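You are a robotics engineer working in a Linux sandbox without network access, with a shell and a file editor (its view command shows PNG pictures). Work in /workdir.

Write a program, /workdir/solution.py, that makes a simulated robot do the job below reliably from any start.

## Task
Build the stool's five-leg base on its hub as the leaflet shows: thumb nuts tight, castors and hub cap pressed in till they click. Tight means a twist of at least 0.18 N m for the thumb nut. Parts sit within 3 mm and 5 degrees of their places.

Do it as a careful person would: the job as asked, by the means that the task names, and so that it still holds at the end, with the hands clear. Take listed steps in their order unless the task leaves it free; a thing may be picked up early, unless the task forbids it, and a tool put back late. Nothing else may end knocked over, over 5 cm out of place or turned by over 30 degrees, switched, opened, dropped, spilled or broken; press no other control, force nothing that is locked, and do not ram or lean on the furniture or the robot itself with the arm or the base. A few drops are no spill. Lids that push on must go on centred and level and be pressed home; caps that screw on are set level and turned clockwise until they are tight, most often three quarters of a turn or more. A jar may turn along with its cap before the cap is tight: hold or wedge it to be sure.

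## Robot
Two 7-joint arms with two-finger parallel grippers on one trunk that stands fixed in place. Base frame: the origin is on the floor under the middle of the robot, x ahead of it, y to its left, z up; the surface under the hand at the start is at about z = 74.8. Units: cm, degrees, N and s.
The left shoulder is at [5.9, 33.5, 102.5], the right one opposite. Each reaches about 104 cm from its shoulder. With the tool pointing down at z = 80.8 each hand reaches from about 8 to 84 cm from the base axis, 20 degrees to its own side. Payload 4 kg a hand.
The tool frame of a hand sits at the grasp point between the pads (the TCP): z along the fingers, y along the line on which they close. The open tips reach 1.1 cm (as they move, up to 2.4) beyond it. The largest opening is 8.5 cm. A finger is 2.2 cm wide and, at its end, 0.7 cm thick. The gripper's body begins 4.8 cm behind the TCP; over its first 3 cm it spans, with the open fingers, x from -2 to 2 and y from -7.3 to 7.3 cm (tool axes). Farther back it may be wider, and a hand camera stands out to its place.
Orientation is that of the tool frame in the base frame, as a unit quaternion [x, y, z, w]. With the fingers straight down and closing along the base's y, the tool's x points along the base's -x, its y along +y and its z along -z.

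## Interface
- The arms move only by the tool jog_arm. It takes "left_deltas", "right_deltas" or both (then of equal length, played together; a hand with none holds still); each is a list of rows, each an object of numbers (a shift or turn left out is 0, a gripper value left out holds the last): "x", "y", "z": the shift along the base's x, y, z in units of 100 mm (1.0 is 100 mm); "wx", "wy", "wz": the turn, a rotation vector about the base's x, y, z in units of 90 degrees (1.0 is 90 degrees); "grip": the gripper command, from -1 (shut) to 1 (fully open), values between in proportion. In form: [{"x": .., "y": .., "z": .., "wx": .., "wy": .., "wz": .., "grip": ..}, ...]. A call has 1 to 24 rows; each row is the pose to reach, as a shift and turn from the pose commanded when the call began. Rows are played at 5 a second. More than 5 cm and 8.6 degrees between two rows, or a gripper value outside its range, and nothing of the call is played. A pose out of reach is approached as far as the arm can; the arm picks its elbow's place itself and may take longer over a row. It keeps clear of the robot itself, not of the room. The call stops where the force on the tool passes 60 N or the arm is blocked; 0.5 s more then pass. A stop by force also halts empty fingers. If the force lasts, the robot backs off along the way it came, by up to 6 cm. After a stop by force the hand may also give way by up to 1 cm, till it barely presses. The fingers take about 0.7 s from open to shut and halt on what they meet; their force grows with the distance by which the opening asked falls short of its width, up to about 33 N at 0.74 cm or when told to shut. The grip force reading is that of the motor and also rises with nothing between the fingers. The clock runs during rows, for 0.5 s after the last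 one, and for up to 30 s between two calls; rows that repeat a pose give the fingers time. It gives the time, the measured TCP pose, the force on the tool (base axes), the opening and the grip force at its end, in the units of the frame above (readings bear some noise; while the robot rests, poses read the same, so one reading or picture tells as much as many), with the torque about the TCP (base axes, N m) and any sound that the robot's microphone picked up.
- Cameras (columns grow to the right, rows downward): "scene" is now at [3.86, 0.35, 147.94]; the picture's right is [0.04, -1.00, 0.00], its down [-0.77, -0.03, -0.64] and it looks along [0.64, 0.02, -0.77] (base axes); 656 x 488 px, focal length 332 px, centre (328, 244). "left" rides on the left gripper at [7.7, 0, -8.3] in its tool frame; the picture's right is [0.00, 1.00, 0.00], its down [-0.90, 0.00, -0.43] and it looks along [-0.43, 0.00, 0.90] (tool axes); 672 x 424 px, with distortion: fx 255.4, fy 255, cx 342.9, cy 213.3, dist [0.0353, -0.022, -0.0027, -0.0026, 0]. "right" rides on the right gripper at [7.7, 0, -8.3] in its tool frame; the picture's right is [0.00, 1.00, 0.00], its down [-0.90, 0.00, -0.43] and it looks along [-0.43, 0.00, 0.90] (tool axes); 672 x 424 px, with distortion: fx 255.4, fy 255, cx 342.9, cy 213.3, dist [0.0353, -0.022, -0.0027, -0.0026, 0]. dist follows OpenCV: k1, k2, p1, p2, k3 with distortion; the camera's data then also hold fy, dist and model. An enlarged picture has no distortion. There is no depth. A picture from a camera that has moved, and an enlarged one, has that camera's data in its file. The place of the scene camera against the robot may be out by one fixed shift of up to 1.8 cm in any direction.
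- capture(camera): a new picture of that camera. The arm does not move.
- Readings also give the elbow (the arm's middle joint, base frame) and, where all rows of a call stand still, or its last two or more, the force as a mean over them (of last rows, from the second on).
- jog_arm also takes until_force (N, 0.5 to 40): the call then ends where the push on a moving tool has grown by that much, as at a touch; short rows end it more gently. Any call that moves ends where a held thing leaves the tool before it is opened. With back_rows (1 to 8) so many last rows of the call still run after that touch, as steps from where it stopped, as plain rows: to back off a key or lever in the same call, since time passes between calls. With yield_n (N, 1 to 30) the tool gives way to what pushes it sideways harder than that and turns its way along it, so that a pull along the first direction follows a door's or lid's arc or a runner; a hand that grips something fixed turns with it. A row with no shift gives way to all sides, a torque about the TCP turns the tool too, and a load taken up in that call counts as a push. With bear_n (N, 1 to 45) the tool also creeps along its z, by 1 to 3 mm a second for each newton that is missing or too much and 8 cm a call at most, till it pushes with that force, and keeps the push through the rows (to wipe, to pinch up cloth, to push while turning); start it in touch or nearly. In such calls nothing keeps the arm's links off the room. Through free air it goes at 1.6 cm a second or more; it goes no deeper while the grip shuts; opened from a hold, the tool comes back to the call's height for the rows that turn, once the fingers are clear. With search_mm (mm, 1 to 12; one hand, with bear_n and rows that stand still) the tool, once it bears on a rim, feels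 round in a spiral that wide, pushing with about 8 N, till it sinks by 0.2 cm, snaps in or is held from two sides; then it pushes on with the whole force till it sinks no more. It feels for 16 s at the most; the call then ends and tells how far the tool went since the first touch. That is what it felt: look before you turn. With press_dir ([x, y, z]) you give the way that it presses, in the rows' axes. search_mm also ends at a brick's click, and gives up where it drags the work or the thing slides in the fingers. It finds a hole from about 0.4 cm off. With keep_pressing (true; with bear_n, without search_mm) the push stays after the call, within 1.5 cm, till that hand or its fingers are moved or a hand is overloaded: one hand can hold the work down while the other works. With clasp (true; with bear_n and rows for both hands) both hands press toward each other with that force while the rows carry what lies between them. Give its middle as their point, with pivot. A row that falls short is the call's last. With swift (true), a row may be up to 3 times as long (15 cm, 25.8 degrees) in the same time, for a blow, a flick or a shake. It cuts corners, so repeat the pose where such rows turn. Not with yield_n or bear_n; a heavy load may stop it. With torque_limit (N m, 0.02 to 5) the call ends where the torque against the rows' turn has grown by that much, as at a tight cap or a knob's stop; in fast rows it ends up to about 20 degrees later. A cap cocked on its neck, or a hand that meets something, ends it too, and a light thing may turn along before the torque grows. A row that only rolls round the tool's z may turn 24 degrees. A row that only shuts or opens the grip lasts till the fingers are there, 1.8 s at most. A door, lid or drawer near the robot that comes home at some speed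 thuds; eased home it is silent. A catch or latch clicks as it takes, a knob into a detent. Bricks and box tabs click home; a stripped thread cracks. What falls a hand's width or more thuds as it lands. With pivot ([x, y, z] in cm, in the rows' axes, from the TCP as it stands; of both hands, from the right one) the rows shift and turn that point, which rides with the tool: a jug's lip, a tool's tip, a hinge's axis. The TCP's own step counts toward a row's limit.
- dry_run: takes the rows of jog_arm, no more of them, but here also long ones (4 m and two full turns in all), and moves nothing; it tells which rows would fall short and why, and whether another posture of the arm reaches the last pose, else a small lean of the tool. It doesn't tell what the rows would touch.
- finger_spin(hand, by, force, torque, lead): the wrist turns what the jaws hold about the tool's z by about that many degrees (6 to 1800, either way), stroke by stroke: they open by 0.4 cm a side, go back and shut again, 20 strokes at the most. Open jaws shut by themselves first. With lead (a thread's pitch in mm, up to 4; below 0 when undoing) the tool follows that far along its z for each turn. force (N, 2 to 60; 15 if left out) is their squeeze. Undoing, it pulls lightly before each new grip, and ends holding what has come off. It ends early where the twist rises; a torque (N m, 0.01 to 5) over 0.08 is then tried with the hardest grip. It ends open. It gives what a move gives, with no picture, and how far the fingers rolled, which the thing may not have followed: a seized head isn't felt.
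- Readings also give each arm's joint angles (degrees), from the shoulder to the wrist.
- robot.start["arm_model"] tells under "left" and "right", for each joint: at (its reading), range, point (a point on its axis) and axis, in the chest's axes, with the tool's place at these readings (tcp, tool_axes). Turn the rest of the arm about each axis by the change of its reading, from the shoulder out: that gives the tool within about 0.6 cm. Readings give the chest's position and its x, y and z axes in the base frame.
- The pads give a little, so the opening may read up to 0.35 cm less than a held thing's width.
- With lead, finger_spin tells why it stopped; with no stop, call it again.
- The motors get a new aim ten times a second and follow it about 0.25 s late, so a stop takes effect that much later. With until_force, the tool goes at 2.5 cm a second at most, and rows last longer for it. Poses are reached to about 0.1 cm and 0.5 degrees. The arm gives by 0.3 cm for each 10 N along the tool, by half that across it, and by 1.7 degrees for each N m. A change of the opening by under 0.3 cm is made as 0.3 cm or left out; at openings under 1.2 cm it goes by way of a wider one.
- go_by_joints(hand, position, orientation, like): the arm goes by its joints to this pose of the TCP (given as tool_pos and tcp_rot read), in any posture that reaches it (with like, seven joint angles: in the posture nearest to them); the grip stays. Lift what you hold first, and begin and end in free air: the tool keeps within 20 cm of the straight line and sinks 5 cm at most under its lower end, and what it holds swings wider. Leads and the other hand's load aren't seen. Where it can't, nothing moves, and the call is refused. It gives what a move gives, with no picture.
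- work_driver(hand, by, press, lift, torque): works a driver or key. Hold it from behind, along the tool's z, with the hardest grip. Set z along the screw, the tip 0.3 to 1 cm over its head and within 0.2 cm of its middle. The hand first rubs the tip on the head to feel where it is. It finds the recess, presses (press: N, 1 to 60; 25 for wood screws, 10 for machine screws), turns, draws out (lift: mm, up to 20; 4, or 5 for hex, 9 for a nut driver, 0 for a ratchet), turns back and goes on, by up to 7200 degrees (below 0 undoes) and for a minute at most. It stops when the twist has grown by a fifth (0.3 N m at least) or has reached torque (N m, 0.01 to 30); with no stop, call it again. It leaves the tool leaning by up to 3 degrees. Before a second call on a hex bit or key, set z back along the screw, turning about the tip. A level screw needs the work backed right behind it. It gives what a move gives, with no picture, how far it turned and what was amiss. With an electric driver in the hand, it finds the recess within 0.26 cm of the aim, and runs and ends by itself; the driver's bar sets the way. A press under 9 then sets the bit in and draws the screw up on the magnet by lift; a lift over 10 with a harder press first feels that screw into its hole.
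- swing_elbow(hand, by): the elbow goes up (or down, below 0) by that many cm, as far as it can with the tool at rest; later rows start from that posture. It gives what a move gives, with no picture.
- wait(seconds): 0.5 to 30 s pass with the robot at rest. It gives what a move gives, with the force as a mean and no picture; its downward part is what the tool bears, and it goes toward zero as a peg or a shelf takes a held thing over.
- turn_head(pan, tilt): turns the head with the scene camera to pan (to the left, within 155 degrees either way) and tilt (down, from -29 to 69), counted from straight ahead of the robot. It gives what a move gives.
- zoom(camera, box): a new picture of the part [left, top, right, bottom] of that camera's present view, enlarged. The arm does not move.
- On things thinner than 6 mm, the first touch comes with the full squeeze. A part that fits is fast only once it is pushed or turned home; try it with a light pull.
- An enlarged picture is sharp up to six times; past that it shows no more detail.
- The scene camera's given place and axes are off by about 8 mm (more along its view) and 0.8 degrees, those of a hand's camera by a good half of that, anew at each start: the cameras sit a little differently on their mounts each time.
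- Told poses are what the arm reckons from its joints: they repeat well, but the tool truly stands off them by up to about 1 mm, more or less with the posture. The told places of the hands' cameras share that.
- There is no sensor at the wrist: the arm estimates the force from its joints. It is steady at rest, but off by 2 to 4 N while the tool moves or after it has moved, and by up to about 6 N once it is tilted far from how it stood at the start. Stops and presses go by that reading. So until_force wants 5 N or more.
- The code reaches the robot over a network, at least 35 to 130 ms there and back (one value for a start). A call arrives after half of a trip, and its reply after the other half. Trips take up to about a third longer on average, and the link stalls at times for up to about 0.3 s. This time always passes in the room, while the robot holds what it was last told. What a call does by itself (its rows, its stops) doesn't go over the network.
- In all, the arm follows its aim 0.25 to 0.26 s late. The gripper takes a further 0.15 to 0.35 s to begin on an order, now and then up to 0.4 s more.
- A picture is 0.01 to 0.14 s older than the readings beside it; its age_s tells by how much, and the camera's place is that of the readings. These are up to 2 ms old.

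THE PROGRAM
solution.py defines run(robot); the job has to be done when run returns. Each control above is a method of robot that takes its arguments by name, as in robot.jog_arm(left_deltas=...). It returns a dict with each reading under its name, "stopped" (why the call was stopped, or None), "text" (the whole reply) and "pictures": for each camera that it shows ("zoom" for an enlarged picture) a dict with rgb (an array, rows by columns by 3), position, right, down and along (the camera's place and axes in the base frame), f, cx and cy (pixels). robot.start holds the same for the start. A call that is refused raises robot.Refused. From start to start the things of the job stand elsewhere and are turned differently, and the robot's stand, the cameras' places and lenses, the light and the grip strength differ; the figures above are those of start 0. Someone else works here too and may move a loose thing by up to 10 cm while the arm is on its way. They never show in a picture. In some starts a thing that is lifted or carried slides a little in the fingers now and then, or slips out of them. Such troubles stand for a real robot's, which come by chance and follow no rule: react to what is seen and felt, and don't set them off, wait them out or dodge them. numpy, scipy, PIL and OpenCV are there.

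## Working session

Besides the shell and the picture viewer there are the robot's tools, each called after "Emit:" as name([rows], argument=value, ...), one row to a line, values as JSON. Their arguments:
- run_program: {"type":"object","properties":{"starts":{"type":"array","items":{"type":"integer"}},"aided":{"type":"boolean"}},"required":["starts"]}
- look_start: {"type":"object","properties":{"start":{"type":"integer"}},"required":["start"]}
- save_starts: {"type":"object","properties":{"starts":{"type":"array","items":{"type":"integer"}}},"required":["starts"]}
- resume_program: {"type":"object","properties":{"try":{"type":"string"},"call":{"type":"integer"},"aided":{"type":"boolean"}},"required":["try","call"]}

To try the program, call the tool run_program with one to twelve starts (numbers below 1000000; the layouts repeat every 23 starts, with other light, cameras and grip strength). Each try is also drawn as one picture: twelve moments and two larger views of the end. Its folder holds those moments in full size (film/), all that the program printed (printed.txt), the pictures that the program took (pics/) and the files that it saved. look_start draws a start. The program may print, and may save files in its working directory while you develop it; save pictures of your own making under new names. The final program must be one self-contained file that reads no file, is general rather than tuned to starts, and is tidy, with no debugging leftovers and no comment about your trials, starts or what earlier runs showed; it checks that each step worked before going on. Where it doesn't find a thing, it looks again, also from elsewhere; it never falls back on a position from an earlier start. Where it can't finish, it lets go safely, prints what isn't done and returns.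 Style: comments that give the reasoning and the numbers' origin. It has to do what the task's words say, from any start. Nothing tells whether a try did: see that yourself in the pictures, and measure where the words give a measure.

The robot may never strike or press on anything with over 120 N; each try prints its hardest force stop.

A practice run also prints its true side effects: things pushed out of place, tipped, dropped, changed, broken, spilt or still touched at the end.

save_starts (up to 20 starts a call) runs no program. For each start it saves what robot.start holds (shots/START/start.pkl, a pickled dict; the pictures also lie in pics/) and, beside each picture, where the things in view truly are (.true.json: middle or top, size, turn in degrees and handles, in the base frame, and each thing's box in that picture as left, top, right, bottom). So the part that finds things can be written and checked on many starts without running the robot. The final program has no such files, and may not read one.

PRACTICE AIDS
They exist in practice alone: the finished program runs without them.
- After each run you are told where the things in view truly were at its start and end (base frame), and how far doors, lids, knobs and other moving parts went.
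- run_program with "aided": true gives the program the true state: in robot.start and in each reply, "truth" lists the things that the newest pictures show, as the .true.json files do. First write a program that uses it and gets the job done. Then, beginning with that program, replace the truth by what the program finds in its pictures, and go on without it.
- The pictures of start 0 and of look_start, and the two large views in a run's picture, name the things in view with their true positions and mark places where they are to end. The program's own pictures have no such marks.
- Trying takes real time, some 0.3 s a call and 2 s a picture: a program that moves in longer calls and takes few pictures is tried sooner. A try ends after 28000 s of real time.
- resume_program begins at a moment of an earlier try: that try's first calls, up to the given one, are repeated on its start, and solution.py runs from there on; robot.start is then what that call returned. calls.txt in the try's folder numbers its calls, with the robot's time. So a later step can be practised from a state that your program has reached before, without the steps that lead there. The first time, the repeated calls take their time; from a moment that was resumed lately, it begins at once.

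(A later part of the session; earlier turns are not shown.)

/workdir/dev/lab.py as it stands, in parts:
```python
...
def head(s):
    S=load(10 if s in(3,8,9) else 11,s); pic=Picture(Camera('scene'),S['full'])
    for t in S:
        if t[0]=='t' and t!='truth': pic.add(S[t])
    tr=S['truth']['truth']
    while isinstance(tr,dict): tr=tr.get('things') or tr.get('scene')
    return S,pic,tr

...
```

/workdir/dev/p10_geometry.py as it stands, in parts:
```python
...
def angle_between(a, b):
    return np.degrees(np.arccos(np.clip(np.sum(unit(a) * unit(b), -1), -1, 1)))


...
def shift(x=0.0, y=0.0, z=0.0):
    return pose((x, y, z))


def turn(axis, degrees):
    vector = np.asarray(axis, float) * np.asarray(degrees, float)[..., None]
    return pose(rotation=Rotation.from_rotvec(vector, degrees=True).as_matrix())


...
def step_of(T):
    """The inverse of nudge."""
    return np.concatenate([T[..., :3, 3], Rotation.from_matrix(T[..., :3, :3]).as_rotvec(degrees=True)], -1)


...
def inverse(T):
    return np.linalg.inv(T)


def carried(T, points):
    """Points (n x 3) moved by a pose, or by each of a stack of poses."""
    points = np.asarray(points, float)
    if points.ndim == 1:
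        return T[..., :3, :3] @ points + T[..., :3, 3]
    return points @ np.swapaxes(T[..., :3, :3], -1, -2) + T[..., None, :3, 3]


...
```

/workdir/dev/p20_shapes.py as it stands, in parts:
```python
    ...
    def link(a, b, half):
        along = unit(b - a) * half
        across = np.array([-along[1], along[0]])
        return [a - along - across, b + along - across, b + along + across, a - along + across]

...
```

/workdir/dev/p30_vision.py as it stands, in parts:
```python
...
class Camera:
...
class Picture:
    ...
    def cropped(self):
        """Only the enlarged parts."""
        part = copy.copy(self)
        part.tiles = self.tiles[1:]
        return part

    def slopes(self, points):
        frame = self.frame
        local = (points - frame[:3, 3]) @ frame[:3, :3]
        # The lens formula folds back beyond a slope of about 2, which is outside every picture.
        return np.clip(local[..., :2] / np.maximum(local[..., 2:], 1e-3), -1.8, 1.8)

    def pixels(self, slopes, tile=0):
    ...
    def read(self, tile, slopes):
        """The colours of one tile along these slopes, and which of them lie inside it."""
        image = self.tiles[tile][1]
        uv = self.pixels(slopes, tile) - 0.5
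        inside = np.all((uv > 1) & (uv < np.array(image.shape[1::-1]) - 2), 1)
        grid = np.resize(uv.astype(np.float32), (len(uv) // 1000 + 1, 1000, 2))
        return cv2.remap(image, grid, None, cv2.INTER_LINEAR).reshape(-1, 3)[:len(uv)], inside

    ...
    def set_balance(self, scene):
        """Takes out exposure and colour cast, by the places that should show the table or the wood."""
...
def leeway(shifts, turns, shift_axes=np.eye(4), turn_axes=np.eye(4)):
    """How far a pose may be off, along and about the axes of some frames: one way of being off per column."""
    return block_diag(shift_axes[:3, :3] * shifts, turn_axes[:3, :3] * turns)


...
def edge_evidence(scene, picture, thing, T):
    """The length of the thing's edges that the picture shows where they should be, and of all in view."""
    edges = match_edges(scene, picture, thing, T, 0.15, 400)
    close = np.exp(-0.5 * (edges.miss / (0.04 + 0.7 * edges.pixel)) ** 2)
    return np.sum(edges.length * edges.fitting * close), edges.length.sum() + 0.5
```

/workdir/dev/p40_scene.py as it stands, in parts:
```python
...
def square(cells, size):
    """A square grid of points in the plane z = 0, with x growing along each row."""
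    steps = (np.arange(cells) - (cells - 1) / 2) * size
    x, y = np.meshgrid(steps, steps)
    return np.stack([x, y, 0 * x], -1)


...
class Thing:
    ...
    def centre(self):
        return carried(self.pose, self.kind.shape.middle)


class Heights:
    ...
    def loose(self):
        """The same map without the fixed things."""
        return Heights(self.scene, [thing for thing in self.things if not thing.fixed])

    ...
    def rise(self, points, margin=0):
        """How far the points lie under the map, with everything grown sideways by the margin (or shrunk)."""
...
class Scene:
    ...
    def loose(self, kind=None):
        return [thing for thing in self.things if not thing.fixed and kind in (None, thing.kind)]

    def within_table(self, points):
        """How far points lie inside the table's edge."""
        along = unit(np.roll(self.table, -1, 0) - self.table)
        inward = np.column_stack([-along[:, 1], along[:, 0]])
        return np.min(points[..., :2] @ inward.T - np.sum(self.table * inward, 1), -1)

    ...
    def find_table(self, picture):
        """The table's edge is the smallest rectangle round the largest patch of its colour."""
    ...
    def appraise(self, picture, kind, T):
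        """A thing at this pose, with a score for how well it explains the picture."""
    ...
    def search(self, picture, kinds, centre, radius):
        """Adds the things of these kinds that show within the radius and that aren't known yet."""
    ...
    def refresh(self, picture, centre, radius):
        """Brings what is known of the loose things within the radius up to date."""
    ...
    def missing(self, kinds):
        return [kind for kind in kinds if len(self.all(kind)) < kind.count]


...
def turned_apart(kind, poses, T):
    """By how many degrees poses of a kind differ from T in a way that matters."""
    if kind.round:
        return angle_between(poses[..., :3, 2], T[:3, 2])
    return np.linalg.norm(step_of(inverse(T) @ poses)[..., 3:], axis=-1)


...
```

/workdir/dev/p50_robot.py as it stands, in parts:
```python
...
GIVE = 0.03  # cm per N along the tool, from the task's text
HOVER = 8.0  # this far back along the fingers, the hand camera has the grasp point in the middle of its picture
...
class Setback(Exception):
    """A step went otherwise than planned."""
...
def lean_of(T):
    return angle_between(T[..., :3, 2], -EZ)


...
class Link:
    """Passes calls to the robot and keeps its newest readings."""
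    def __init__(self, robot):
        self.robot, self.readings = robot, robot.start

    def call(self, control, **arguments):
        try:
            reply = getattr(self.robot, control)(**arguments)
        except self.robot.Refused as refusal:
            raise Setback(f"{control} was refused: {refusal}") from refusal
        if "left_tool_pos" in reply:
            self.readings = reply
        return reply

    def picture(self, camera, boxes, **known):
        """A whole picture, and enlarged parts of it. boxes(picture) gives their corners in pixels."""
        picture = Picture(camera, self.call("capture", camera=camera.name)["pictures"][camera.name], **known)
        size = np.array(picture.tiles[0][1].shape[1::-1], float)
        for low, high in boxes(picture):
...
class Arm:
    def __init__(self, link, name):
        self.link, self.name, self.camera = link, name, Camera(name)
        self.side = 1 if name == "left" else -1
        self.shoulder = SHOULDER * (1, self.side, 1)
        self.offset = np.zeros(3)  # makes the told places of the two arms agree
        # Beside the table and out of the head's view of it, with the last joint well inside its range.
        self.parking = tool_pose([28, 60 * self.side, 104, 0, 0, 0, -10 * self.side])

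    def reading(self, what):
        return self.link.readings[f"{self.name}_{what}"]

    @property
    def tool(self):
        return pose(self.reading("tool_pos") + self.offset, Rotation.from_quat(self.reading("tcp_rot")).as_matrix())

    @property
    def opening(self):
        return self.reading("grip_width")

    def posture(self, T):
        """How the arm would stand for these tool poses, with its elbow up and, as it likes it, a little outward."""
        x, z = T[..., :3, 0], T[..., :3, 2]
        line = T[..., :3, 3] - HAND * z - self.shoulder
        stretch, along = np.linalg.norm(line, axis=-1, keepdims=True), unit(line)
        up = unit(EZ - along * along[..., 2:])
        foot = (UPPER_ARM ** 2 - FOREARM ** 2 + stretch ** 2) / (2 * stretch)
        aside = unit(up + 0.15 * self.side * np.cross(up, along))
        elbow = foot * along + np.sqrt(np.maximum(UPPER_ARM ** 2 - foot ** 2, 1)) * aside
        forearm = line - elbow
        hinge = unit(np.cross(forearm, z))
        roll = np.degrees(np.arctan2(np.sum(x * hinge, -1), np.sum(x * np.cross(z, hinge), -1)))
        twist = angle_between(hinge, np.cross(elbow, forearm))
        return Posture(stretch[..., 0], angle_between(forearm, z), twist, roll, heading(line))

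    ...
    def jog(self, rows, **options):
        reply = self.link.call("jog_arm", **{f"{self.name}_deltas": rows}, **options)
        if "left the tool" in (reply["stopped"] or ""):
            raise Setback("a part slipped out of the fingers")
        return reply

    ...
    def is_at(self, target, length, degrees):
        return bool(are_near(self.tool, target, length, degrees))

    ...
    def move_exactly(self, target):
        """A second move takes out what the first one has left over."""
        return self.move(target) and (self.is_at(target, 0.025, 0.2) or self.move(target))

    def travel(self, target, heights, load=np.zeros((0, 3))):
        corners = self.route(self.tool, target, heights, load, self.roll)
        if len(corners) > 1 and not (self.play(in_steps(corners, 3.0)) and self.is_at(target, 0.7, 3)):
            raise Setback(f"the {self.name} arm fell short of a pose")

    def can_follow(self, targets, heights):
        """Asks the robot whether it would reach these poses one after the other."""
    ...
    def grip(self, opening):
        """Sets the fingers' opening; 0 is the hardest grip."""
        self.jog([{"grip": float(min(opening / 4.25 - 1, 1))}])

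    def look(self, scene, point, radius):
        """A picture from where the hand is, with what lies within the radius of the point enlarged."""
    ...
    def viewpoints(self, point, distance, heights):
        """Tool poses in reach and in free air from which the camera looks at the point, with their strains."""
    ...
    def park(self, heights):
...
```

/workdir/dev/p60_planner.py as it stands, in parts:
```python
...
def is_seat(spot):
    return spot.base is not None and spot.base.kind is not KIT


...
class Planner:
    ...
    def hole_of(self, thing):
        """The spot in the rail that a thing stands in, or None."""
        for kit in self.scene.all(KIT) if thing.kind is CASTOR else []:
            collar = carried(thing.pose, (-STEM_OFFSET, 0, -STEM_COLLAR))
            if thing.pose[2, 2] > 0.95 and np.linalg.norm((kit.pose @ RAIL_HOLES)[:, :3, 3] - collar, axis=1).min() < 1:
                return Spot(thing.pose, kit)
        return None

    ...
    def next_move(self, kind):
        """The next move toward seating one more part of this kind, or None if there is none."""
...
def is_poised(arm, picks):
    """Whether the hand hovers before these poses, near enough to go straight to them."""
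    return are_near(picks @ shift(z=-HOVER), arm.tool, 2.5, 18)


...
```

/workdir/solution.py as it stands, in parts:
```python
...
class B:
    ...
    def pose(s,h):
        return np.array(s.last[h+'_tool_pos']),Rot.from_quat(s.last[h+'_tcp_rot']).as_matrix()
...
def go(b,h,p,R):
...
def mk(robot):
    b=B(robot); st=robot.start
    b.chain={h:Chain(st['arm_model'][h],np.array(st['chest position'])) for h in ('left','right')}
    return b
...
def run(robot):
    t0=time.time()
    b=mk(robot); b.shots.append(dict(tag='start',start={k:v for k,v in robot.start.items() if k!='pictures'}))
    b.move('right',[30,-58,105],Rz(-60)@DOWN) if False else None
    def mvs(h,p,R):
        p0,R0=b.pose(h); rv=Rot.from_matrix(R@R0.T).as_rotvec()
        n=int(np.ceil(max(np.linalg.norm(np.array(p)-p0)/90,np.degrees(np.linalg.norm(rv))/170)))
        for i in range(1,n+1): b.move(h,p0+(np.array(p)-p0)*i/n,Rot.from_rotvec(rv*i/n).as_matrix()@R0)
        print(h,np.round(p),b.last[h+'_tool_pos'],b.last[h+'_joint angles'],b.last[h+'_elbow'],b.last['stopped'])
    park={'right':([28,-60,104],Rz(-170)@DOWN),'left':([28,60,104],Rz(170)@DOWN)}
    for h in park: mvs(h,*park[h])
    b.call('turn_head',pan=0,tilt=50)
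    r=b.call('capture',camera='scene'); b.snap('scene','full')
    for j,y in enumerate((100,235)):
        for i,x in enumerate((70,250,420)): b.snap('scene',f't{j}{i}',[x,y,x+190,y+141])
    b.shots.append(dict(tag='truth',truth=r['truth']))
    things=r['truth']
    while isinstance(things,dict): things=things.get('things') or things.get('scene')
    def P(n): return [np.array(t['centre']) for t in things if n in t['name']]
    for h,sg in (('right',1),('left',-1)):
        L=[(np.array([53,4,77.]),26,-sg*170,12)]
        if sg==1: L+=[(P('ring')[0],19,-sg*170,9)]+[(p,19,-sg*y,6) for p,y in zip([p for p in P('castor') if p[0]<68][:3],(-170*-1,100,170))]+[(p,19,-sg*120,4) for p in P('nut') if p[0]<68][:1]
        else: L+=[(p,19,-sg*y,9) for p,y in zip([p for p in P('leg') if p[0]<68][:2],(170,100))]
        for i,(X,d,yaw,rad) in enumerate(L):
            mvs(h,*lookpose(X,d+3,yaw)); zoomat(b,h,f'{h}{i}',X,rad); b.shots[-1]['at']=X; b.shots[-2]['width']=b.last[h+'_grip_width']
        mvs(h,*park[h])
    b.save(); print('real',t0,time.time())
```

```bash
cd /workdir; cat > dev/p70_job.py <<'E'


# ----------------------------------------------------------------------------------------------
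# The job
# ----------------------------------------------------------------------------------------------

# How far above its place a part first meets its counterpart, and how far above it a light push leaves it:
# a nut on the first thread, a castor or the cap on its catch.
ENTRY = {LEG: STUD_TOP, RING: TUBE_TOP - LEG_HEIGHT, NUT: STUD_TOP - LEG_HEIGHT - RING_PLATE, CASTOR: STEM_LENGTH, CAP: CAP_PLUG}
SHORT_OF_HOME = {LEG: 0.3, RING: 0.3, NUT: 0.74, CASTOR: 0.55, CAP: 0.45}
PUSHES = {CASTOR: (24, 30), CAP: (15, 22, 30)}  # N; the task says that push fits take up to 30
TWIST = 0.26  # N m: the task's 0.18, and a margin for the error of the wrist's reading
DOWNWARD = [0, 0, -1]


class Job:
    def __init__(self, robot):
        self.link, self.scene, self.head = Link(robot), Scene(), Camera("scene")
        self.arms = [Arm(self.link, "left"), Arm(self.link, "right")]
        self.planner = Planner(self.scene, self.arms)
        self.last_look = None
        self.sought = None  # what was missing when the robot last looked everywhere

    def use(self, arm):
        """Only one arm is over the table at a time."""
        for other in self.arms:
            if other is not arm:
                other.park(self.planner.heights())

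    # Looking round

    def head_picture(self):
        def boxes(picture):
            picture.set_balance(self.scene)
            self.scene.find_table(picture)
            picture.set_balance(self.scene)
            corners = picture.pixels(picture.slopes(np.column_stack([self.scene.table, [self.scene.table_height] * 4])))
            low, high = np.maximum(corners.min(0), 0), np.minimum(corners.max(0), picture.tiles[0][1].shape[1::-1])
            size = (high - low) / (3, 2)
            return [(low + size * k - 4, low + size * (k + np.ones(2)) + 4) for k in np.ndindex(3, 2)]

        self.use(None)
        return self.link.picture(self.head, boxes)

    def read_table(self, picture):
        middle = np.array([*self.scene.table.mean(0), self.scene.table_height])
        self.scene.search(picture, FIXTURES, middle, 70)
        picture.set_balance(self.scene)
        self.scene.refresh(picture, middle, 65)

    def view(self, arm, point, distance, radius):
        """A picture of a point from the easiest place to see it from, or None if there is no such place."""
        self.use(arm)
        heights = self.planner.heights()
        poses, strain = arm.viewpoints(point, distance, heights)
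        if not len(poses):
            return None
        arm.travel(poses[np.argmin(strain)], heights)
        return arm.look(self.scene, point, radius)

    def look_everywhere(self):
        """With the head, and then with the hands from close by for as long as a part is missing."""
        self.read_table(self.head_picture())
        hub = self.scene.all(STAND)[0].pose[:3, 3]
        points = square(7, 20).reshape(-1, 3) + hub
        points = points[self.scene.within_table(points) > 0]
        for point in sorted(points, key=lambda p: (p[1] > hub[1], np.linalg.norm(p - hub))):
            if self.scene.missing(PARTS):
                picture = self.view(self.arms[int(point[1] <= hub[1])], point, 28, 15)
                if picture:
                    self.scene.refresh(picture, point, 13)
        self.sought = len(self.scene.things)

    def calibrate(self, arm, first):
        """Finds where the hand's camera truly sits, from views of the hub with the hand turned and leaning every way."""
        scene, stand, heights = self.scene, self.scene.all(STAND)[0], self.planner.heights()
        hub, views = stand.pose[:3, 3], []
        for distance in (29, 22, 29, 22, 29, 22):
            poses, cost = arm.viewpoints(hub, distance, heights)
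            if views:
                cost -= np.min([angle_between(poses[:, :3, 0], T[:3, 0]) / 60 + angle_between(poses[:, :3, 2], T[:3, 2]) / 25
                                for T in views], 0)
            views += [poses[np.argmin(cost)]] if len(poses) else []
        self.use(arm)
        pictures = []
        for T in sorted(views, key=lambda T: arm.posture(T).roll):
            try:
                arm.travel(T, heights)
            except Setback:
                pass  # a view from nearby serves as well
            pictures.append(arm.look(scene, hub, 9))
        if first:
            # The head's camera may be 3 cm out. From here on everything is reckoned as this arm sees it.
            self.move_scene(fit(scene, pictures, stand, stand.pose, leeway(2, (0, 0, 2)), (4, 4, 3, 2, 1.5), count=200) @ inverse(stand.pose))
            for picture in pictures:
                picture.set_balance(scene)
        T = fit(scene, pictures, stand, stand.pose, leeway(1, (0, 0, 1)) if first else leeway(0.2, 0),
                (2, 2, 1.5, 1, 0.7, 0.5, 0.3, 0.2, 0.15, 0.1, 0.1), leeway(0.7, 0.7), 500)
        shown, length = np.sum([edge_evidence(scene, picture, stand, T) for picture in pictures], 0)
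        if shown < 0.35 * length:
            arm.camera.mount = np.eye(4)
            raise Setback(f"the {arm.name} camera's pictures of the hub don't agree")
        if first:
            self.move_scene(T @ inverse(stand.pose))
        else:
            arm.offset += (stand.pose - T)[:3, 3]

    def move_scene(self, T):
        for thing in self.scene.things:
            thing.pose = T @ thing.pose
        self.scene.table = carried(T, np.column_stack([self.scene.table, np.zeros(4)]))[:, :2]
        self.scene.table_height += T[2, 3]

    def get_ready(self, pan):
        scene = self.scene
        scene.things.clear()
        self.head.mount = np.eye(4)
        self.link.call("turn_head", pan=pan, tilt=50)
        picture = self.head_picture()
        self.read_table(picture)
        if not scene.all(STAND):
            raise Setback("the hub isn't to be seen")
        stand = scene.all(STAND)[0]
        seen_at = stand.pose
        for arm in self.arms:
            self.calibrate(arm, arm is self.arms[0])
        # With the hub known, the head's camera can be set right too, and its picture read again.
        self.head.mount = inverse(picture.told) @ stand.pose @ inverse(seen_at) @ picture.told
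        fit(scene, [picture], stand, stand.pose, leeway(0, 0), (1, 0.7, 0.5, 0.3, 0.2), leeway(1, 0.7), 500)
        scene.things[:] = [stand]
        scene.find_table(picture)
        self.read_table(picture)
        for kit in scene.all(KIT):
            picture = self.view(self.arms[int(kit.pose[1, 3] < 0)], kit.pose[:3, 3] + RAIL_TOP * EZ, 27, 17)
            if picture:
                kit.pose = fit(scene, [picture], kit, kit.pose, leeway((1, 1, 0), (0, 0, 1)), (1, 0.7, 0.4, 0.25, 0.15), count=600)

    # Moving a part

    def inspect(self, move):
        """Brings the hand to hover before a part and looks at it from there, since it may have been moved."""
        arm, thing = move.arm, move.thing
        self.use(arm)
        if abs(arm.opening - move.width - move.spare) > 0.3:
            arm.grip(move.width + move.spare)
        try:
            arm.travel(move.pick @ shift(z=-HOVER), self.planner.heights())
        except Setback:
            self.planner.shunned.append((arm, move.pick))
            return
        self.last_look = arm.look(self.scene, thing.centre, thing.kind.shape.radius + 2)
        self.scene.refresh(self.last_look, thing.centre, 13)
        if not any(self.is_confirmed(other) and np.linalg.norm(other.centre - thing.centre) < 12 for other in self.scene.loose(thing.kind)):
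            self.planner.shunned.append((arm, move.pick))

    def is_confirmed(self, thing):
        return thing.seen_in is self.last_look and thing.edges > 0.4

    def take(self, move):
        arm = move.arm
        if abs(arm.opening - move.width - move.spare) > 0.15:
            arm.grip(move.width + move.spare)
        arm.move(move.pick @ shift(z=-HOVER + 0.5))
        # The force reading wanders while the arm moves, so one stop doesn't prove an obstacle.
        arrived = arm.move(move.pick, 0.35, until_force=8) or arm.move(move.pick, 0.2, until_force=7)
        if arrived:
            if not arm.is_at(move.pick, 0.04, 0.3):
                arm.move(move.pick)
            arm.grip(0)
            if abs(arm.opening - move.width) < 0.4:
                arm.move(shift(z=1.5) @ arm.tool, 0.4)
                return True
            arm.grip(move.width + move.spare)
        arm.move(move.pick @ shift(z=-HOVER))
        return False

    def sight_in(self, arm, thing, hold, spot):
        """From one picture over the spot: how the part sits in the fingers now, and where exactly it has to go."""
        kind, tool = thing.kind, arm.tool
        thing.pose = tool @ inverse(hold)
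        picture = arm.look(self.scene, (thing.centre + spot.pose[:3, 3]) / 2, kind.shape.radius + 2.5)
        # The pads fix the part along their line. It can slide between them, most easily downward, and turn about that line.
        T = fit(self.scene, [picture], thing, thing.pose, leeway((0.08, 0.04, 0.15), (0.7, 1.5, 2), tool, tool), (0.3, 0.2, 0.12, 0.08))
        slid = fit(self.scene, [picture], thing, thing.pose, leeway((0.4, 0.05, 0.7), (3, 10, 5), tool, tool), (1, 1, 0.7, 0.4, 0.2, 0.12, 0.08))
        shares = [np.divide(*edge_evidence(self.scene, picture, thing, option)) for option in (T, slid)]
        if max(shares) < 0.3:
            raise Setback(f"the {kind.name} doesn't sit in the fingers as it should")
        thing.pose = slid if shares[1] > shares[0] + 0.08 else T
        goal = spot.pose
        if spot.base:
            # The arm's own reckoning is up to a millimetre out, and differently so in each posture.
            base = spot.base
            seen = fit(self.scene, [picture.cropped()], base, base.pose, leeway((0.12, 0.12, 0.03), (0, 0, 0.15)), (0.3, 0.2, 0.12, 0.08), count=1200)
            goal = seen @ inverse(base.pose) @ goal
        if kind.round and kind is not RING:
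            goal = goal @ turn(EZ, step_of(inverse(goal) @ thing.pose)[5])
        return inverse(thing.pose) @ tool, goal

    def lower(self, arm, kind, hold, goal, spot):
        """Sets a part down lightly, and tells whether it has gone as deep as it should."""
        def gap():
            return (arm.tool @ inverse(hold) - goal)[2, 3]

        arm.move_exactly(shift(z=(ENTRY[kind] if spot.base else 0) + 0.5) @ goal @ hold)
        arm.move(shift(z=-0.3) @ goal @ hold, 0.17, until_force=6)
        if spot.base and gap() > SHORT_OF_HOME[kind]:
            self.push(arm, 8, search_mm=3)
        return not spot.base or gap() < SHORT_OF_HOME[kind]

    def push(self, arm, force, **options):
        """Presses down, and then takes the push off again."""
        before = arm.reading("force")[2]
        arm.jog([{}] * (1 if options else 7), bear_n=force, press_dir=DOWNWARD, **options)
        arm.jog([{"z": GIVE * float(np.clip(arm.reading("force")[2] - before, 0, force)) / 10}])

    def fasten(self, arm, kind):
        """Turns a nut tight, or presses a castor or the cap till it clicks, and tells whether it did."""
        if kind is NUT:
            for _ in range(6):
                reply = self.link.call("finger_spin", hand=arm.name, by=1800, lead=1.0, torque=TWIST, force=15)
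                if "torque" in (reply["stopped"] or ""):
                    return True
            return False
        for force in PUSHES.get(kind, ()):
            if not self.link.has_clicked():
                self.push(arm, force)
        return kind not in PUSHES or self.link.has_clicked()

    def let_go(self, arm, width):
        if arm.opening < width + LETTING_GO - 0.3:
            arm.grip(width + LETTING_GO)
        arm.move(arm.tool @ shift(z=-HOVER), 0.8)

    def deliver(self, move, spot):
        arm, thing, hold, kind = move.arm, move.thing, move.hold, move.thing.kind
        heights, above = self.planner.heights(thing), shift(z=(ENTRY[kind] if spot.base else 0) + 1.2)
        arm.travel(above @ spot.pose @ hold, heights, carried(inverse(hold), kind.shape.edge_points[::5]))
        for _ in range(3):
            hold, goal = self.sight_in(arm, thing, hold, spot)
            self.link.sounds.clear()
            if self.lower(arm, kind, hold, goal, spot):
                break
            arm.move(above @ goal @ hold, 0.5)
        else:
            raise Setback(f"the {kind.name} doesn't go in")
        fast = is_seat(spot) and self.fasten(arm, kind)
        self.let_go(arm, move.width)
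        thing.pose = goal
        self.last_look = picture = arm.look(self.scene, thing.centre, kind.shape.radius + 2.5)
        if fast and self.sits_at(picture, thing, goal):
            thing.pose, thing.fixed = spot.pose, True
        self.scene.refresh(picture, thing.centre, 13)

    def sits_at(self, picture, thing, goal):
        """Whether the picture shows a part at its place, within the task's 3 mm and 5 degrees."""
        T = fit(self.scene, [picture], thing, goal, leeway((0.15, 0.15, 0.3), (2, 2, 2)), (0.6, 0.4, 0.25, 0.15, 0.1))
        turned = turned_apart(thing.kind, T, goal)
        return self.scene.appraise(picture, thing.kind, T).likely and np.linalg.norm((T - goal)[:3, 3]) < 0.3 and turned < 5

    def transfer(self, move):
        arm, thing, planner = move.arm, move.thing, self.planner
        origin, goal = planner.hole_of(thing) or Spot(move.pick @ inverse(move.hold), None), move.spot.pose @ move.hold
        self.last_look = None
        if not arm.can_follow([move.pick, goal], planner.heights(thing)):
            planner.shunned += [(arm, move.pick), (arm, goal)]
        elif not self.take(move):
            planner.shunned.append((arm, move.pick))
        else:
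            try:
                self.deliver(move, move.spot)
            except Setback as setback:
                if not arm.holds_something:
                    raise
                print(f"{setback}; it goes back to be taken anew")
                planner.shunned.append((arm, goal))
                self.deliver(move, origin)

    def let_go_safely(self):
        """Any hand that still holds a part sets it down where it is; then the hands rise."""
        for arm in self.arms:
            if not arm.is_at(arm.parking, 1, 5):
                if arm.holds_something:
                    arm.move(shift(z=self.scene.table_height - arm.tool[2, 3]) @ arm.tool, 0.3, until_force=6)
                    arm.grip(arm.opening + LETTING_GO)
                arm.move(shift(z=max(0, self.scene.table_height + 14 - arm.tool[2, 3])) @ arm.tool)

    # The whole

    def unfinished(self):
        """The kinds of part that aren't all in place yet, in the leaflet's order."""
        return [kind for kind in PARTS if sum(thing.fixed for thing in self.scene.all(kind)) < kind.count]

    def step(self):
        if self.scene.missing(PARTS) and len(self.scene.things) != self.sought:
            self.look_everywhere()
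        move = self.planner.next_move(self.unfinished()[0])
        if move is None:
            raise Setback(f"there is no way to go on with the {self.unfinished()[0].name}")
        if self.is_confirmed(move.thing) and is_poised(move.arm, move.pick):
            self.transfer(move)
        else:
            self.inspect(move)

    def attempt(self, action, *arguments):
        """Does something, and tells whether it went without a setback."""
        try:
            action(*arguments)
        except Setback as setback:
            print(setback)
            return False
        return True

    def build(self):
        if not any(self.attempt(self.get_ready, pan) for pan in (0, -15, 15)):
            return
        setbacks = 0
        # A part takes two steps a move and seldom more than three moves; the limit only ends a vain circle.
        for _ in range(220):
            if not self.unfinished() or setbacks > 20:
                break
            if not self.attempt(self.step):
                setbacks += 1
                self.attempt(self.let_go_safely)
                self.attempt(self.look_everywhere)


def run(robot):
    job = Job(robot)
    job.build()
    job.attempt(job.let_go_safely)
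    job.attempt(job.use, None)
    for kind in job.unfinished():
        left = kind.count - sum(thing.fixed for thing in job.scene.all(kind))
        print(f"Not done: {kind.name}, {left} of {kind.count} not in place")
    if not job.unfinished():
        print("The base is built.")
E
python - <<'E'
p='/workdir/dev/p50_robot.py'; s=open(p).read()
s=s.replace('''        self.robot, self.readings = robot, robot.start
''','''        self.robot, self.readings, self.sounds = robot, robot.start, []
''')
s=s.replace('''            self.readings = reply
        return reply
''','''            self.readings = reply
        self.sounds.append(str(reply.get("heard", "")))
        return reply

    def has_clicked(self):
        return any("snap" in sound or "click" in sound for sound in self.sounds)
''')
s=s.replace('''    def posture(self, T):
''','''    @property
    def holds_something(self):
        return self.gripping and self.opening > 1.8

    def posture(self, T):
''')
s=s.replace('''        self.offset = np.zeros(3)  # makes''','''        self.gripping = False
        self.offset = np.zeros(3)  # makes''')
s=s.replace('''        self.jog([{"grip": float(min(opening / 4.25 - 1, 1))}])
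''','''        self.gripping = opening == 0
        self.jog([{"grip": float(min(opening / 4.25 - 1, 1))}])
''')
s=s.replace('''            raise Setback("a part slipped out of the fingers")''','''            self.gripping = False
            raise Setback("a part slipped out of the fingers")''')
open(p,'w').write(s)
p='/workdir/dev/p70_job.py'; s=open(p).read()
s=s.replace('''        if kind is NUT:
            for _ in range(6):''','''        if kind is NUT:
            arm.gripping = False  # the spin ends with the fingers open
            for _ in range(6):''')
open(p,'w').write(s)
E
cat > dev/z_log.py <<'E'


# ======================= development logging (not part of the solution) =======================
import pickle as _pk, time as _tm, traceback as _tb, sys as _sys
np.set_printoptions(precision=2, suppress=True, linewidth=200)
_LOG = open('log.txt', 'w', buffering=1); _CALLS = open('calls.log', 'w', buffering=1)
_D = dict(n=0, job=None, truth=None, t0=_tm.time(), clock=0)
def _log(*a): print('#%d t%.0f' % (_D['n'], _D['clock']), *a, file=_LOG)
_print = print
def print(*a, **k):
    if 'file' not in k: _log('PRINT', *a)
    _print(*a, **k)
def _wrap(cls, name, before=None, after=None):
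    f = getattr(cls, name)
    def g(self, *a, **k):
        c = before(self, *a, **k) if before else None
        r = f(self, *a, **k)
        if after: after(self, r, c, *a, **k)
        return r
    setattr(cls, name, g)
def _after_call(self, r, c, control, **k):
    _D['n'] += 1; _D['clock'] = r.get('clock', _D['clock'])
    if r.get('truth'): _D['truth'] = r['truth']
    h = k.get('hand') or next((x[:-7] for x in k if x.endswith('_deltas')), None)
    opt = {a: b for a, b in k.items() if not a.endswith('_deltas') and a not in ('hand', 'box')}
    rows = k.get(str(h) + '_deltas')
    s = '%d t%.0f %s %s %s %s' % (_D['n'], _D['clock'], control, h or '', len(rows) if rows else '', opt or '')
    if rows and 'grip' in rows[0]: s += ' grip %.1f' % ((rows[0]['grip'] + 1) * 4.25)
    if h and h + '_tool_pos' in r: s += ' p%s F%s T%s w%s q%s' % (r[h + '_tool_pos'], r[h + '_force'], r[h + '_torque'], r[h + '_grip_width'], np.round(r[h + '_joint angles']).astype(int).tolist())
    ex = {a: b for a, b in r.items() if not a.startswith(('left_', 'right_', 'chest', 'head', 'stopped')) and 'allow' not in a and a not in ('text', 'pictures', 'clock', 'truth')}
    print(s, r.get('stopped') or '', ex or '', file=_CALLS)
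    if r.get('heard'): _log('   heard', r['heard'])
    if any('short' in a for a in r): _log('   short', [b for a, b in r.items() if 'short' in a][0][-170:])
    if r.get('stopped') and 'until_force' not in k and control != 'finger_spin': _log('   stopped', r['stopped'][:150], {a: b for a, b in ex.items() if 'went' in a})
    if control == 'finger_spin': _log('   spin', r.get('fingers rolled'), r.get('stopped'))
_wrap(Link, 'call', after=_after_call)
def _state():
    j = _D['job']
    return dict(things=[(t.kind.name, t.pose.copy(), t.fixed, t.edges) for t in j.scene.things], table=j.scene.table, h=j.scene.table_height)
def _after_pic(self, p, c, camera, boxes, **known):
    tiles = [dict(s, rgb=cv2.imencode('.png', s['rgb'])[1]) for s, _ in p.tiles]
    arm = next((a for a in _D['job'].arms if a.name == camera.name), None)
    p.tag = _D['n']
    _pk.dump(dict(_state(), tiles=tiles, cam=camera.name, mount=camera.mount, offset=known.get('offset', np.zeros(3)).copy(), tool=arm and arm.tool, opening=arm and arm.opening, truth=_D['truth']), open('look%04d.pkl' % _D['n'], 'wb'))
_wrap(Link, 'picture', after=_after_pic)
def _desc(t): return '%s%s/%.0f e%.2f' % (t.kind.name, t.centre.round(1), angle_between(t.pose[:3, 2], EZ), t.edges)
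def _mv(m): return '%s %s -> %s%s c%.1f w%.1f+%.1f lean %.0f/%.0f' % (m.arm.name, _desc(m.thing), m.spot.base.kind.name if m.spot.base else 'free', m.spot.pose[:3, 3].round(0), m.cost, m.width, m.spare, lean_of(m.pick), lean_of(m.spot.pose @ m.hold))
_wrap(Job, '__init__', after=lambda s, r, c, robot: _D.update(job=s))
_wrap(Job, 'inspect', before=lambda s, m: _log('inspect', _mv(m)))
_wrap(Job, 'transfer', before=lambda s, m: _log('TRANSFER', _mv(m)))
_wrap(Job, 'look_everywhere', before=lambda s: _log('look everywhere; missing', [k.name for k in s.scene.missing(PARTS)]))
_wrap(Job, 'take', after=lambda s, r, c, m: None if r and abs(m.arm.opening - m.width) < .15 else _log('   take', r, m.arm.opening))
_wrap(Job, 'calibrate', after=lambda s, r, c, arm, first: _log('calibrated', arm.name, step_of(arm.camera.mount), arm.offset, step_of(s.scene.all(STAND)[0].pose)))
_wrap(Job, 'read_table', after=lambda s, r, c, p: _log('table', len(s.scene.things), [_desc(t) for t in s.scene.things if t.edges < .4 or t.kind in FIXTURES]))
def _tr(kind, T):
    names = {LEG: 'stool leg', RING: 'clamp ring', NUT: 'thumb nut', CASTOR: 'stool castor', CAP: 'hub cap'}
    c = carried(T, {LEG: (6.25, 0, 1.2), CASTOR: (0, 0, -1.4), NUT: (0, 0, 1.2), RING: (0, 0, .6), CAP: (0, 0, .9)}[kind])
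    L = [t for t in _D['truth'] or [] if t['name'] == names[kind]]
    if not L: return ''
    t = min(L, key=lambda t: np.linalg.norm(c - t['centre']))
    return 'true%s/%s' % ((np.array(t['centre']) - c).round(2), t['tilt'])
def _after_sight(s, r, c, arm, thing, hold, spot):
    _log('   in hand', step_of(inverse(r[0]) @ hold), 'goal', (r[1] - spot.pose)[:3, 3], _tr(thing.kind, thing.pose))
_wrap(Job, 'sight_in', after=_after_sight)
_wrap(Job, 'lower', after=lambda s, r, c, arm, kind, hold, goal, spot: _log('   lower', r, step_of(inverse(goal) @ arm.tool @ inverse(hold)), 'F', arm.reading('force')))
_wrap(Job, 'sits_at', after=lambda s, r, c, p, thing, goal: _log('   sits', r, _tr(thing.kind, goal)))
def _before_refresh(s, p, c, r): return [(t.kind, t.pose.copy(), t.centre) for t in s.loose()], _tm.process_time()
def _after_refresh(s, r, c, p, centre, radius):
    old, t0 = c; out = []
    for t in s.loose():
        d = [np.linalg.norm(t.centre - x) for k, T, x in old if k is t.kind]
        if (not d or min(d) > .6) and len(old) > 0: out.append('new ' + _desc(t))
    for k, T, x in old:
        if not any(np.linalg.norm(t.centre - x) < .6 for t in s.loose(k)): out.append('gone %s%s' % (k.name, x.round(1)))
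    if out or _tm.process_time() - t0 > 8: _log('   refresh %.0fs' % (_tm.process_time() - t0), '; '.join(out))
_wrap(Scene, 'refresh', before=_before_refresh, after=_after_refresh)
_run = run
def run(robot):
    try: _run(robot)
    except BaseException:
        _log('CRASH', _tb.format_exc()); raise
    finally: _log('end real %.0f s' % (_tm.time() - _D['t0']))
E
cat > mk.sh <<'E'
#!/bin/bash
# mk.sh [final]
cd /workdir; cat dev/p[0-9][0-9]_*.py > solution.py
[ "$1" == final ] || cat dev/z_log.py >> solution.py
python -m py_compile solution.py && wc -l solution.py; python -m pyflakes solution.py 2>/dev/null | head
E
chmod +x mk.sh; ./mk.sh; cd tmp; python -c "
import sys,time; t=time.time(); sys.path.insert(0,'..'); import solution; print(time.time()-t)"
```

```text
1885 solution.py
0.5952696800231934
```

Emit:
run_program(starts=[0,5,6], aided=true)

```text
start 0: the program ran to its end; ended at 5530 s after 3820 calls; force stops 0; side effects: none; picture: runs/012_start0/film.png
truly, at the start (base frame, cm): stool leg middle [46.6, 23.7, 75.2], turned 179.0 degrees; stool leg middle [35.6, 41.8, 75.2], turned -84.0 degrees; stool leg middle [48.9, 37.1, 75.2], turned -82.0 degrees; stool leg middle [56.9, 41.2, 75.2], turned -83.0 degrees; stool leg middle [74.1, 36.5, 75.2], turned 31.0 degrees; clamp ring middle [41.1, -34.4, 76.2], turned -70.0 degrees; thumb nut middle [70.1, -2.1, 75.2], turned 72.0 degrees; stool castor middle [62.6, -10.0, 76.2], turned 124.0 degrees; thumb nut middle [54.3, -30.2, 76.0], turned 26.0 degrees; stool castor middle [48.6, -15.0, 76.4], turned 178.0 degrees; thumb nut middle [56.9, -35.8, 76.0], turned -86.0 degrees; stool castor middle [56.6, 11.8, 77.4], turned -139.0 degrees; thumb nut middle [80.4, -31.5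, 75.2], turned 94.0 degrees; stool castor middle [56.6, -19.3, 78.1], turned -90.0 degrees; thumb nut middle [60.1, -43.9, 75.1], turned -52.0 degrees; stool castor middle [72.7, -22.9, 76.2], turned 70.0 degrees
truly, at the end (base frame, cm): stool leg middle [40.7, -2.3, 78.8], turned -144.0 degrees; stool leg middle [35.6, 41.8, 75.2], turned -84.0 degrees; stool leg middle [39.1, 10.2, 78.4], turned 109.0 degrees; stool leg middle [54.2, 17.1, 79.5], turned 74.0 degrees; stool leg middle [61.8, 6.0, 78.5], turned -36.0 degrees; clamp ring middle [41.1, -34.4, 76.2], turned -70.0 degrees; thumb nut middle [70.1, -2.1, 75.2], turned 72.0 degrees; stool castor middle [62.6, -10.0, 76.2], turned 124.0 degrees; thumb nut middle [54.3, -30.2, 76.0], turned 26.0 degrees; stool castor middle [43.5, -18.4, 78.6], turned 105.0 degrees; thumb nut middle [56.9, -35.8, 76.0], turned -86.0 degrees; stool castor middle [66.4, 21.6, 76.2], turned 180.0 degrees; thumb nut middle [80.4, -31.5, 75.2], turned 94.0 degrees; stool castor middle [58.6, -18.4, 78.6], turned 104.0 degrees; thumb nut middle [60.1, -43.9, 75.1], turned -52.0 degrees; stool castor middle [72.7, -22.9, 76.2], turned 70.0 degrees
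a part slipped out of the fingers
a part slipped out of the fingers
a part slipped out of the fingers
a part slipped out of the fingers
a part slipped out of the fingers
Not done: leg, 5 of 5 not in place
Not done: clamp ring, 1 of 1 not in place
Not done: thumb nut, 5 of 5 not in place
Not done: castor, 5 of 5 not in place
Not done: hub cap, 1 of 1 not in place

start 5: the program ran to its end; ended at 5457 s after 3582 calls; force stops 0; side effects: none; picture: runs/012_start5/film.png
truly, at the start (base frame, cm): stool leg middle [46.9, 26.8, 75.2], turned -100.0 degrees; stool leg middle [53.5, 32.3, 75.2], turned -88.0 degrees; stool leg middle [61.6, 31.3, 75.2], turned -94.0 degrees; stool leg middle [67.6, 27.3, 75.2], turned -93.0 degrees; stool leg middle [87.5, 25.6, 75.2], turned -7.0 degrees; clamp ring middle [52.1, -39.1, 76.2], turned -69.0 degrees; thumb nut middle [67.0, -35.4, 76.0], turned 28.0 degrees; stool castor middle [44.8, -15.4, 76.5], turned 104.0 degrees; thumb nut middle [48.7, -22.1, 76.0], turned -167.0 degrees; stool castor middle [46.6, -3.5, 77.4], turned -180.0 degrees; thumb nut middle [66.2, -30.1, 76.0], turned 57.0 degrees; stool castor middle [58.9, -20.1, 76.2], turned -150.0 degrees; thumb nut middle [76.5, -16.6, 75.2], turned 117.0 degrees; stool castor middle [62.1, -8.9, 77.4], turned 68.0 degrees; thumb nut middle [68.4, -49.2, 75.2], turned -84.0 degrees; stool castor middle [82.1, -24.0, 76.2], turned 117.0 degrees
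truly, at the end (base frame, cm): stool leg middle [46.9, 26.8, 75.2], turned -100.0 degrees; stool leg middle [53.5, 32.3, 75.2], turned -88.0 degrees; stool leg middle [61.6, 31.3, 75.2], turned -94.0 degrees; stool leg middle [63.5, 10.4, 78.8], turned 72.0 degrees; stool leg middle [87.5, 25.6, 75.2], turned -7.0 degrees; clamp ring middle [52.1, -39.1, 76.2], turned -69.0 degrees; thumb nut middle [67.0, -35.4, 76.0], turned 28.0 degrees; stool castor middle [67.3, -24.6, 78.6], turned 168.0 degrees; thumb nut middle [58.8, -48.8, 75.2], turned -74.0 degrees; stool castor middle [46.2, -51.2, 76.2], turned -30.0 degrees; thumb nut middle [66.1, -41.2, 76.0], turned -39.0 degrees; stool castor middle [81.5, -48.4, 76.2], turned -147.0 degrees; thumb nut middle [76.5, -16.6, 75.2], turned 117.0 degrees; stool castor middle [83.5, -33.9, 76.2], turned -26.0 degrees; thumb nut middle [68.4, -49.2, 75.2], turned -84.0 degrees; stool castor middle [82.1, -24.0, 76.2], turned 117.0 degrees
Not done: leg, 5 of 5 not in place
Not done: clamp ring, 1 of 1 not in place
Not done: thumb nut, 5 of 5 not in place
Not done: castor, 5 of 5 not in place
Not done: hub cap, 1 of 1 not in place

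start 6: the program ran to its end; ended at 608 s after 357 calls; force stops 0; side effects: none; picture: runs/012_start6/film.png
truly, at the start (base frame, cm): stool leg middle [31.3, 25.7, 75.2], turned -91.0 degrees; stool leg middle [38.3, 31.8, 75.2], turned -77.0 degrees; stool leg middle [45.2, 34.6, 75.2], turned -93.0 degrees; stool leg middle [59.1, 32.3, 75.2], turned 102.0 degrees; stool leg middle [61.9, 13.6, 75.2], turned -105.0 degrees; clamp ring middle [36.9, -38.6, 76.2], turned -69.0 degrees; thumb nut middle [61.0, -18.1, 75.2], turned 68.0 degrees; stool castor middle [54.6, -11.5, 77.4], turned 76.0 degrees; thumb nut middle [67.4, -23.0, 75.2], turned -162.0 degrees; stool castor middle [29.1, -16.4, 76.2], turned -45.0 degrees; thumb nut middle [64.9, -9.4, 75.2], turned -79.0 degrees; stool castor middle [51.9, -49.7, 76.2], turned 155.0 degrees; thumb nut middle [80.1, -24.5, 75.2], turned 16.0 degrees; stool castor middle [43.4, -12.3, 77.4], turned 111.0 degrees; thumb nut middle [79.6, -31.4, 75.2], turned -123.0 degrees; stool castor middle [42.2, -20.2, 76.2], turned -134.0 degrees
truly, at the end (base frame, cm): stool leg middle [31.3, 25.7, 75.2], turned -91.0 degrees; stool leg middle [38.3, 31.8, 75.2], turned -77.0 degrees; stool leg middle [45.2, 34.6, 75.2], turned -93.0 degrees; stool leg middle [59.1, 32.3, 75.2], turned 102.0 degrees; stool leg middle [61.9, 13.6, 75.2], turned -105.0 degrees; clamp ring middle [36.9, -38.6, 76.2], turned -69.0 degrees; thumb nut middle [61.0, -18.1, 75.2], turned 68.0 degrees; stool castor middle [68.9, 28.8, 76.2], turned -180.0 degrees; thumb nut middle [67.4, -23.0, 75.2], turned -162.0 degrees; stool castor middle [29.1, -16.4, 76.2], turned -45.0 degrees; thumb nut middle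 [64.9, -9.4, 75.2], turned -79.0 degrees; stool castor middle [51.9, -49.7, 76.2], turned 155.0 degrees; thumb nut middle [80.1, -24.5, 75.2], turned 16.0 degrees; stool castor middle [66.3, 39.1, 76.2], turned -150.0 degrees; thumb nut middle [79.6, -31.4, 75.2], turned -123.0 degrees; stool castor middle [51.3, 46.3, 76.2], turned -1.0 degrees
Not done: leg, 5 of 5 not in place
Not done: clamp ring, 1 of 1 not in place
Not done: thumb nut, 5 of 5 not in place
Not done: castor, 5 of 5 not in place
Not done: hub cap, 1 of 1 not in place
```

```bash
cd /workdir; ls; ls dev tmp | head -80; wc -l dev/*.py; ls runs | tail; cat mk.sh
```

```text
__pycache__
dev
mk.sh
mont.py
pics
runs
sh.py
shots
solution.py
start0
tmp
dev:
fit0.py
k0.py
lab.py
models0.py
p00_head.py
p10_geometry.py
p20_shapes.py
p30_vision.py
p40_scene.py
p50_robot.py
p60_planner.py
p70_job.py
v0.py
x0.py
x1.py
x2.py
z_log.py

tmp:
a.png
a.py
b.png
c.png
cal4.pkl
calls.log
cols.pkl
e10.py
e11.py
h0_left0.png
h0_left1.png
h0_left2.png
h0_right0.png
h0_right1.png
h0_right2.png
h0_right3.png
h0_right4.png
h0_right5.png
h10_left0.png
h10_left1.png
h10_left2.png
h10_right0.png
h10_right1.png
h10_right2.png
h10_right3.png
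h10_right4.png
h10_right5.png
h11_left0.png
h11_left1.png
h11_left2.png
h11_right0.png
h11_right1.png
h11_right2.png
h11_right3.png
h11_right4.png
h11_right5.png
h1_left0.png
h1_left1.png
h1_left2.png
h1_right0.png
h1_right1.png
h1_right2.png
h1_right3.png
h1_right4.png
h1_right5.png
h2_left0.png
h2_left1.png
h2_left2.png
h2_right0.png
h2_right1.png
h2_right2.png
h2_right3.png
h2_right4.png
h2_right5.png
h4_left0.png
h4_left1.png
h4_left2.png
h4_right0.png
h4_right1.png
h4_right2.png
    57 dev/fit0.py
    30 dev/k0.py
    63 dev/lab.py
    36 dev/models0.py
    14 dev/p00_head.py
   182 dev/p10_geometry.py
   139 dev/p20_shapes.py
   214 dev/p30_vision.py
   350 dev/p40_scene.py
   255 dev/p50_robot.py
   312 dev/p60_planner.py
   337 dev/p70_job.py
    32 dev/v0.py
    40 dev/x0.py
    36 dev/x1.py
    45 dev/x2.py
    82 dev/z_log.py
  2224 total
011_start10
011_start11
011_start2
011_start4
011_start5
011_start6
011_start7
012_start0
012_start5
012_start6
#!/bin/bash
# mk.sh [final]
cd /workdir; cat dev/p[0-9][0-9]_*.py > solution.py
[ "$1" == final ] || cat dev/z_log.py >> solution.py
python -m py_compile solution.py && wc -l solution.py; python -m pyflakes solution.py 2>/dev/null | head
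```

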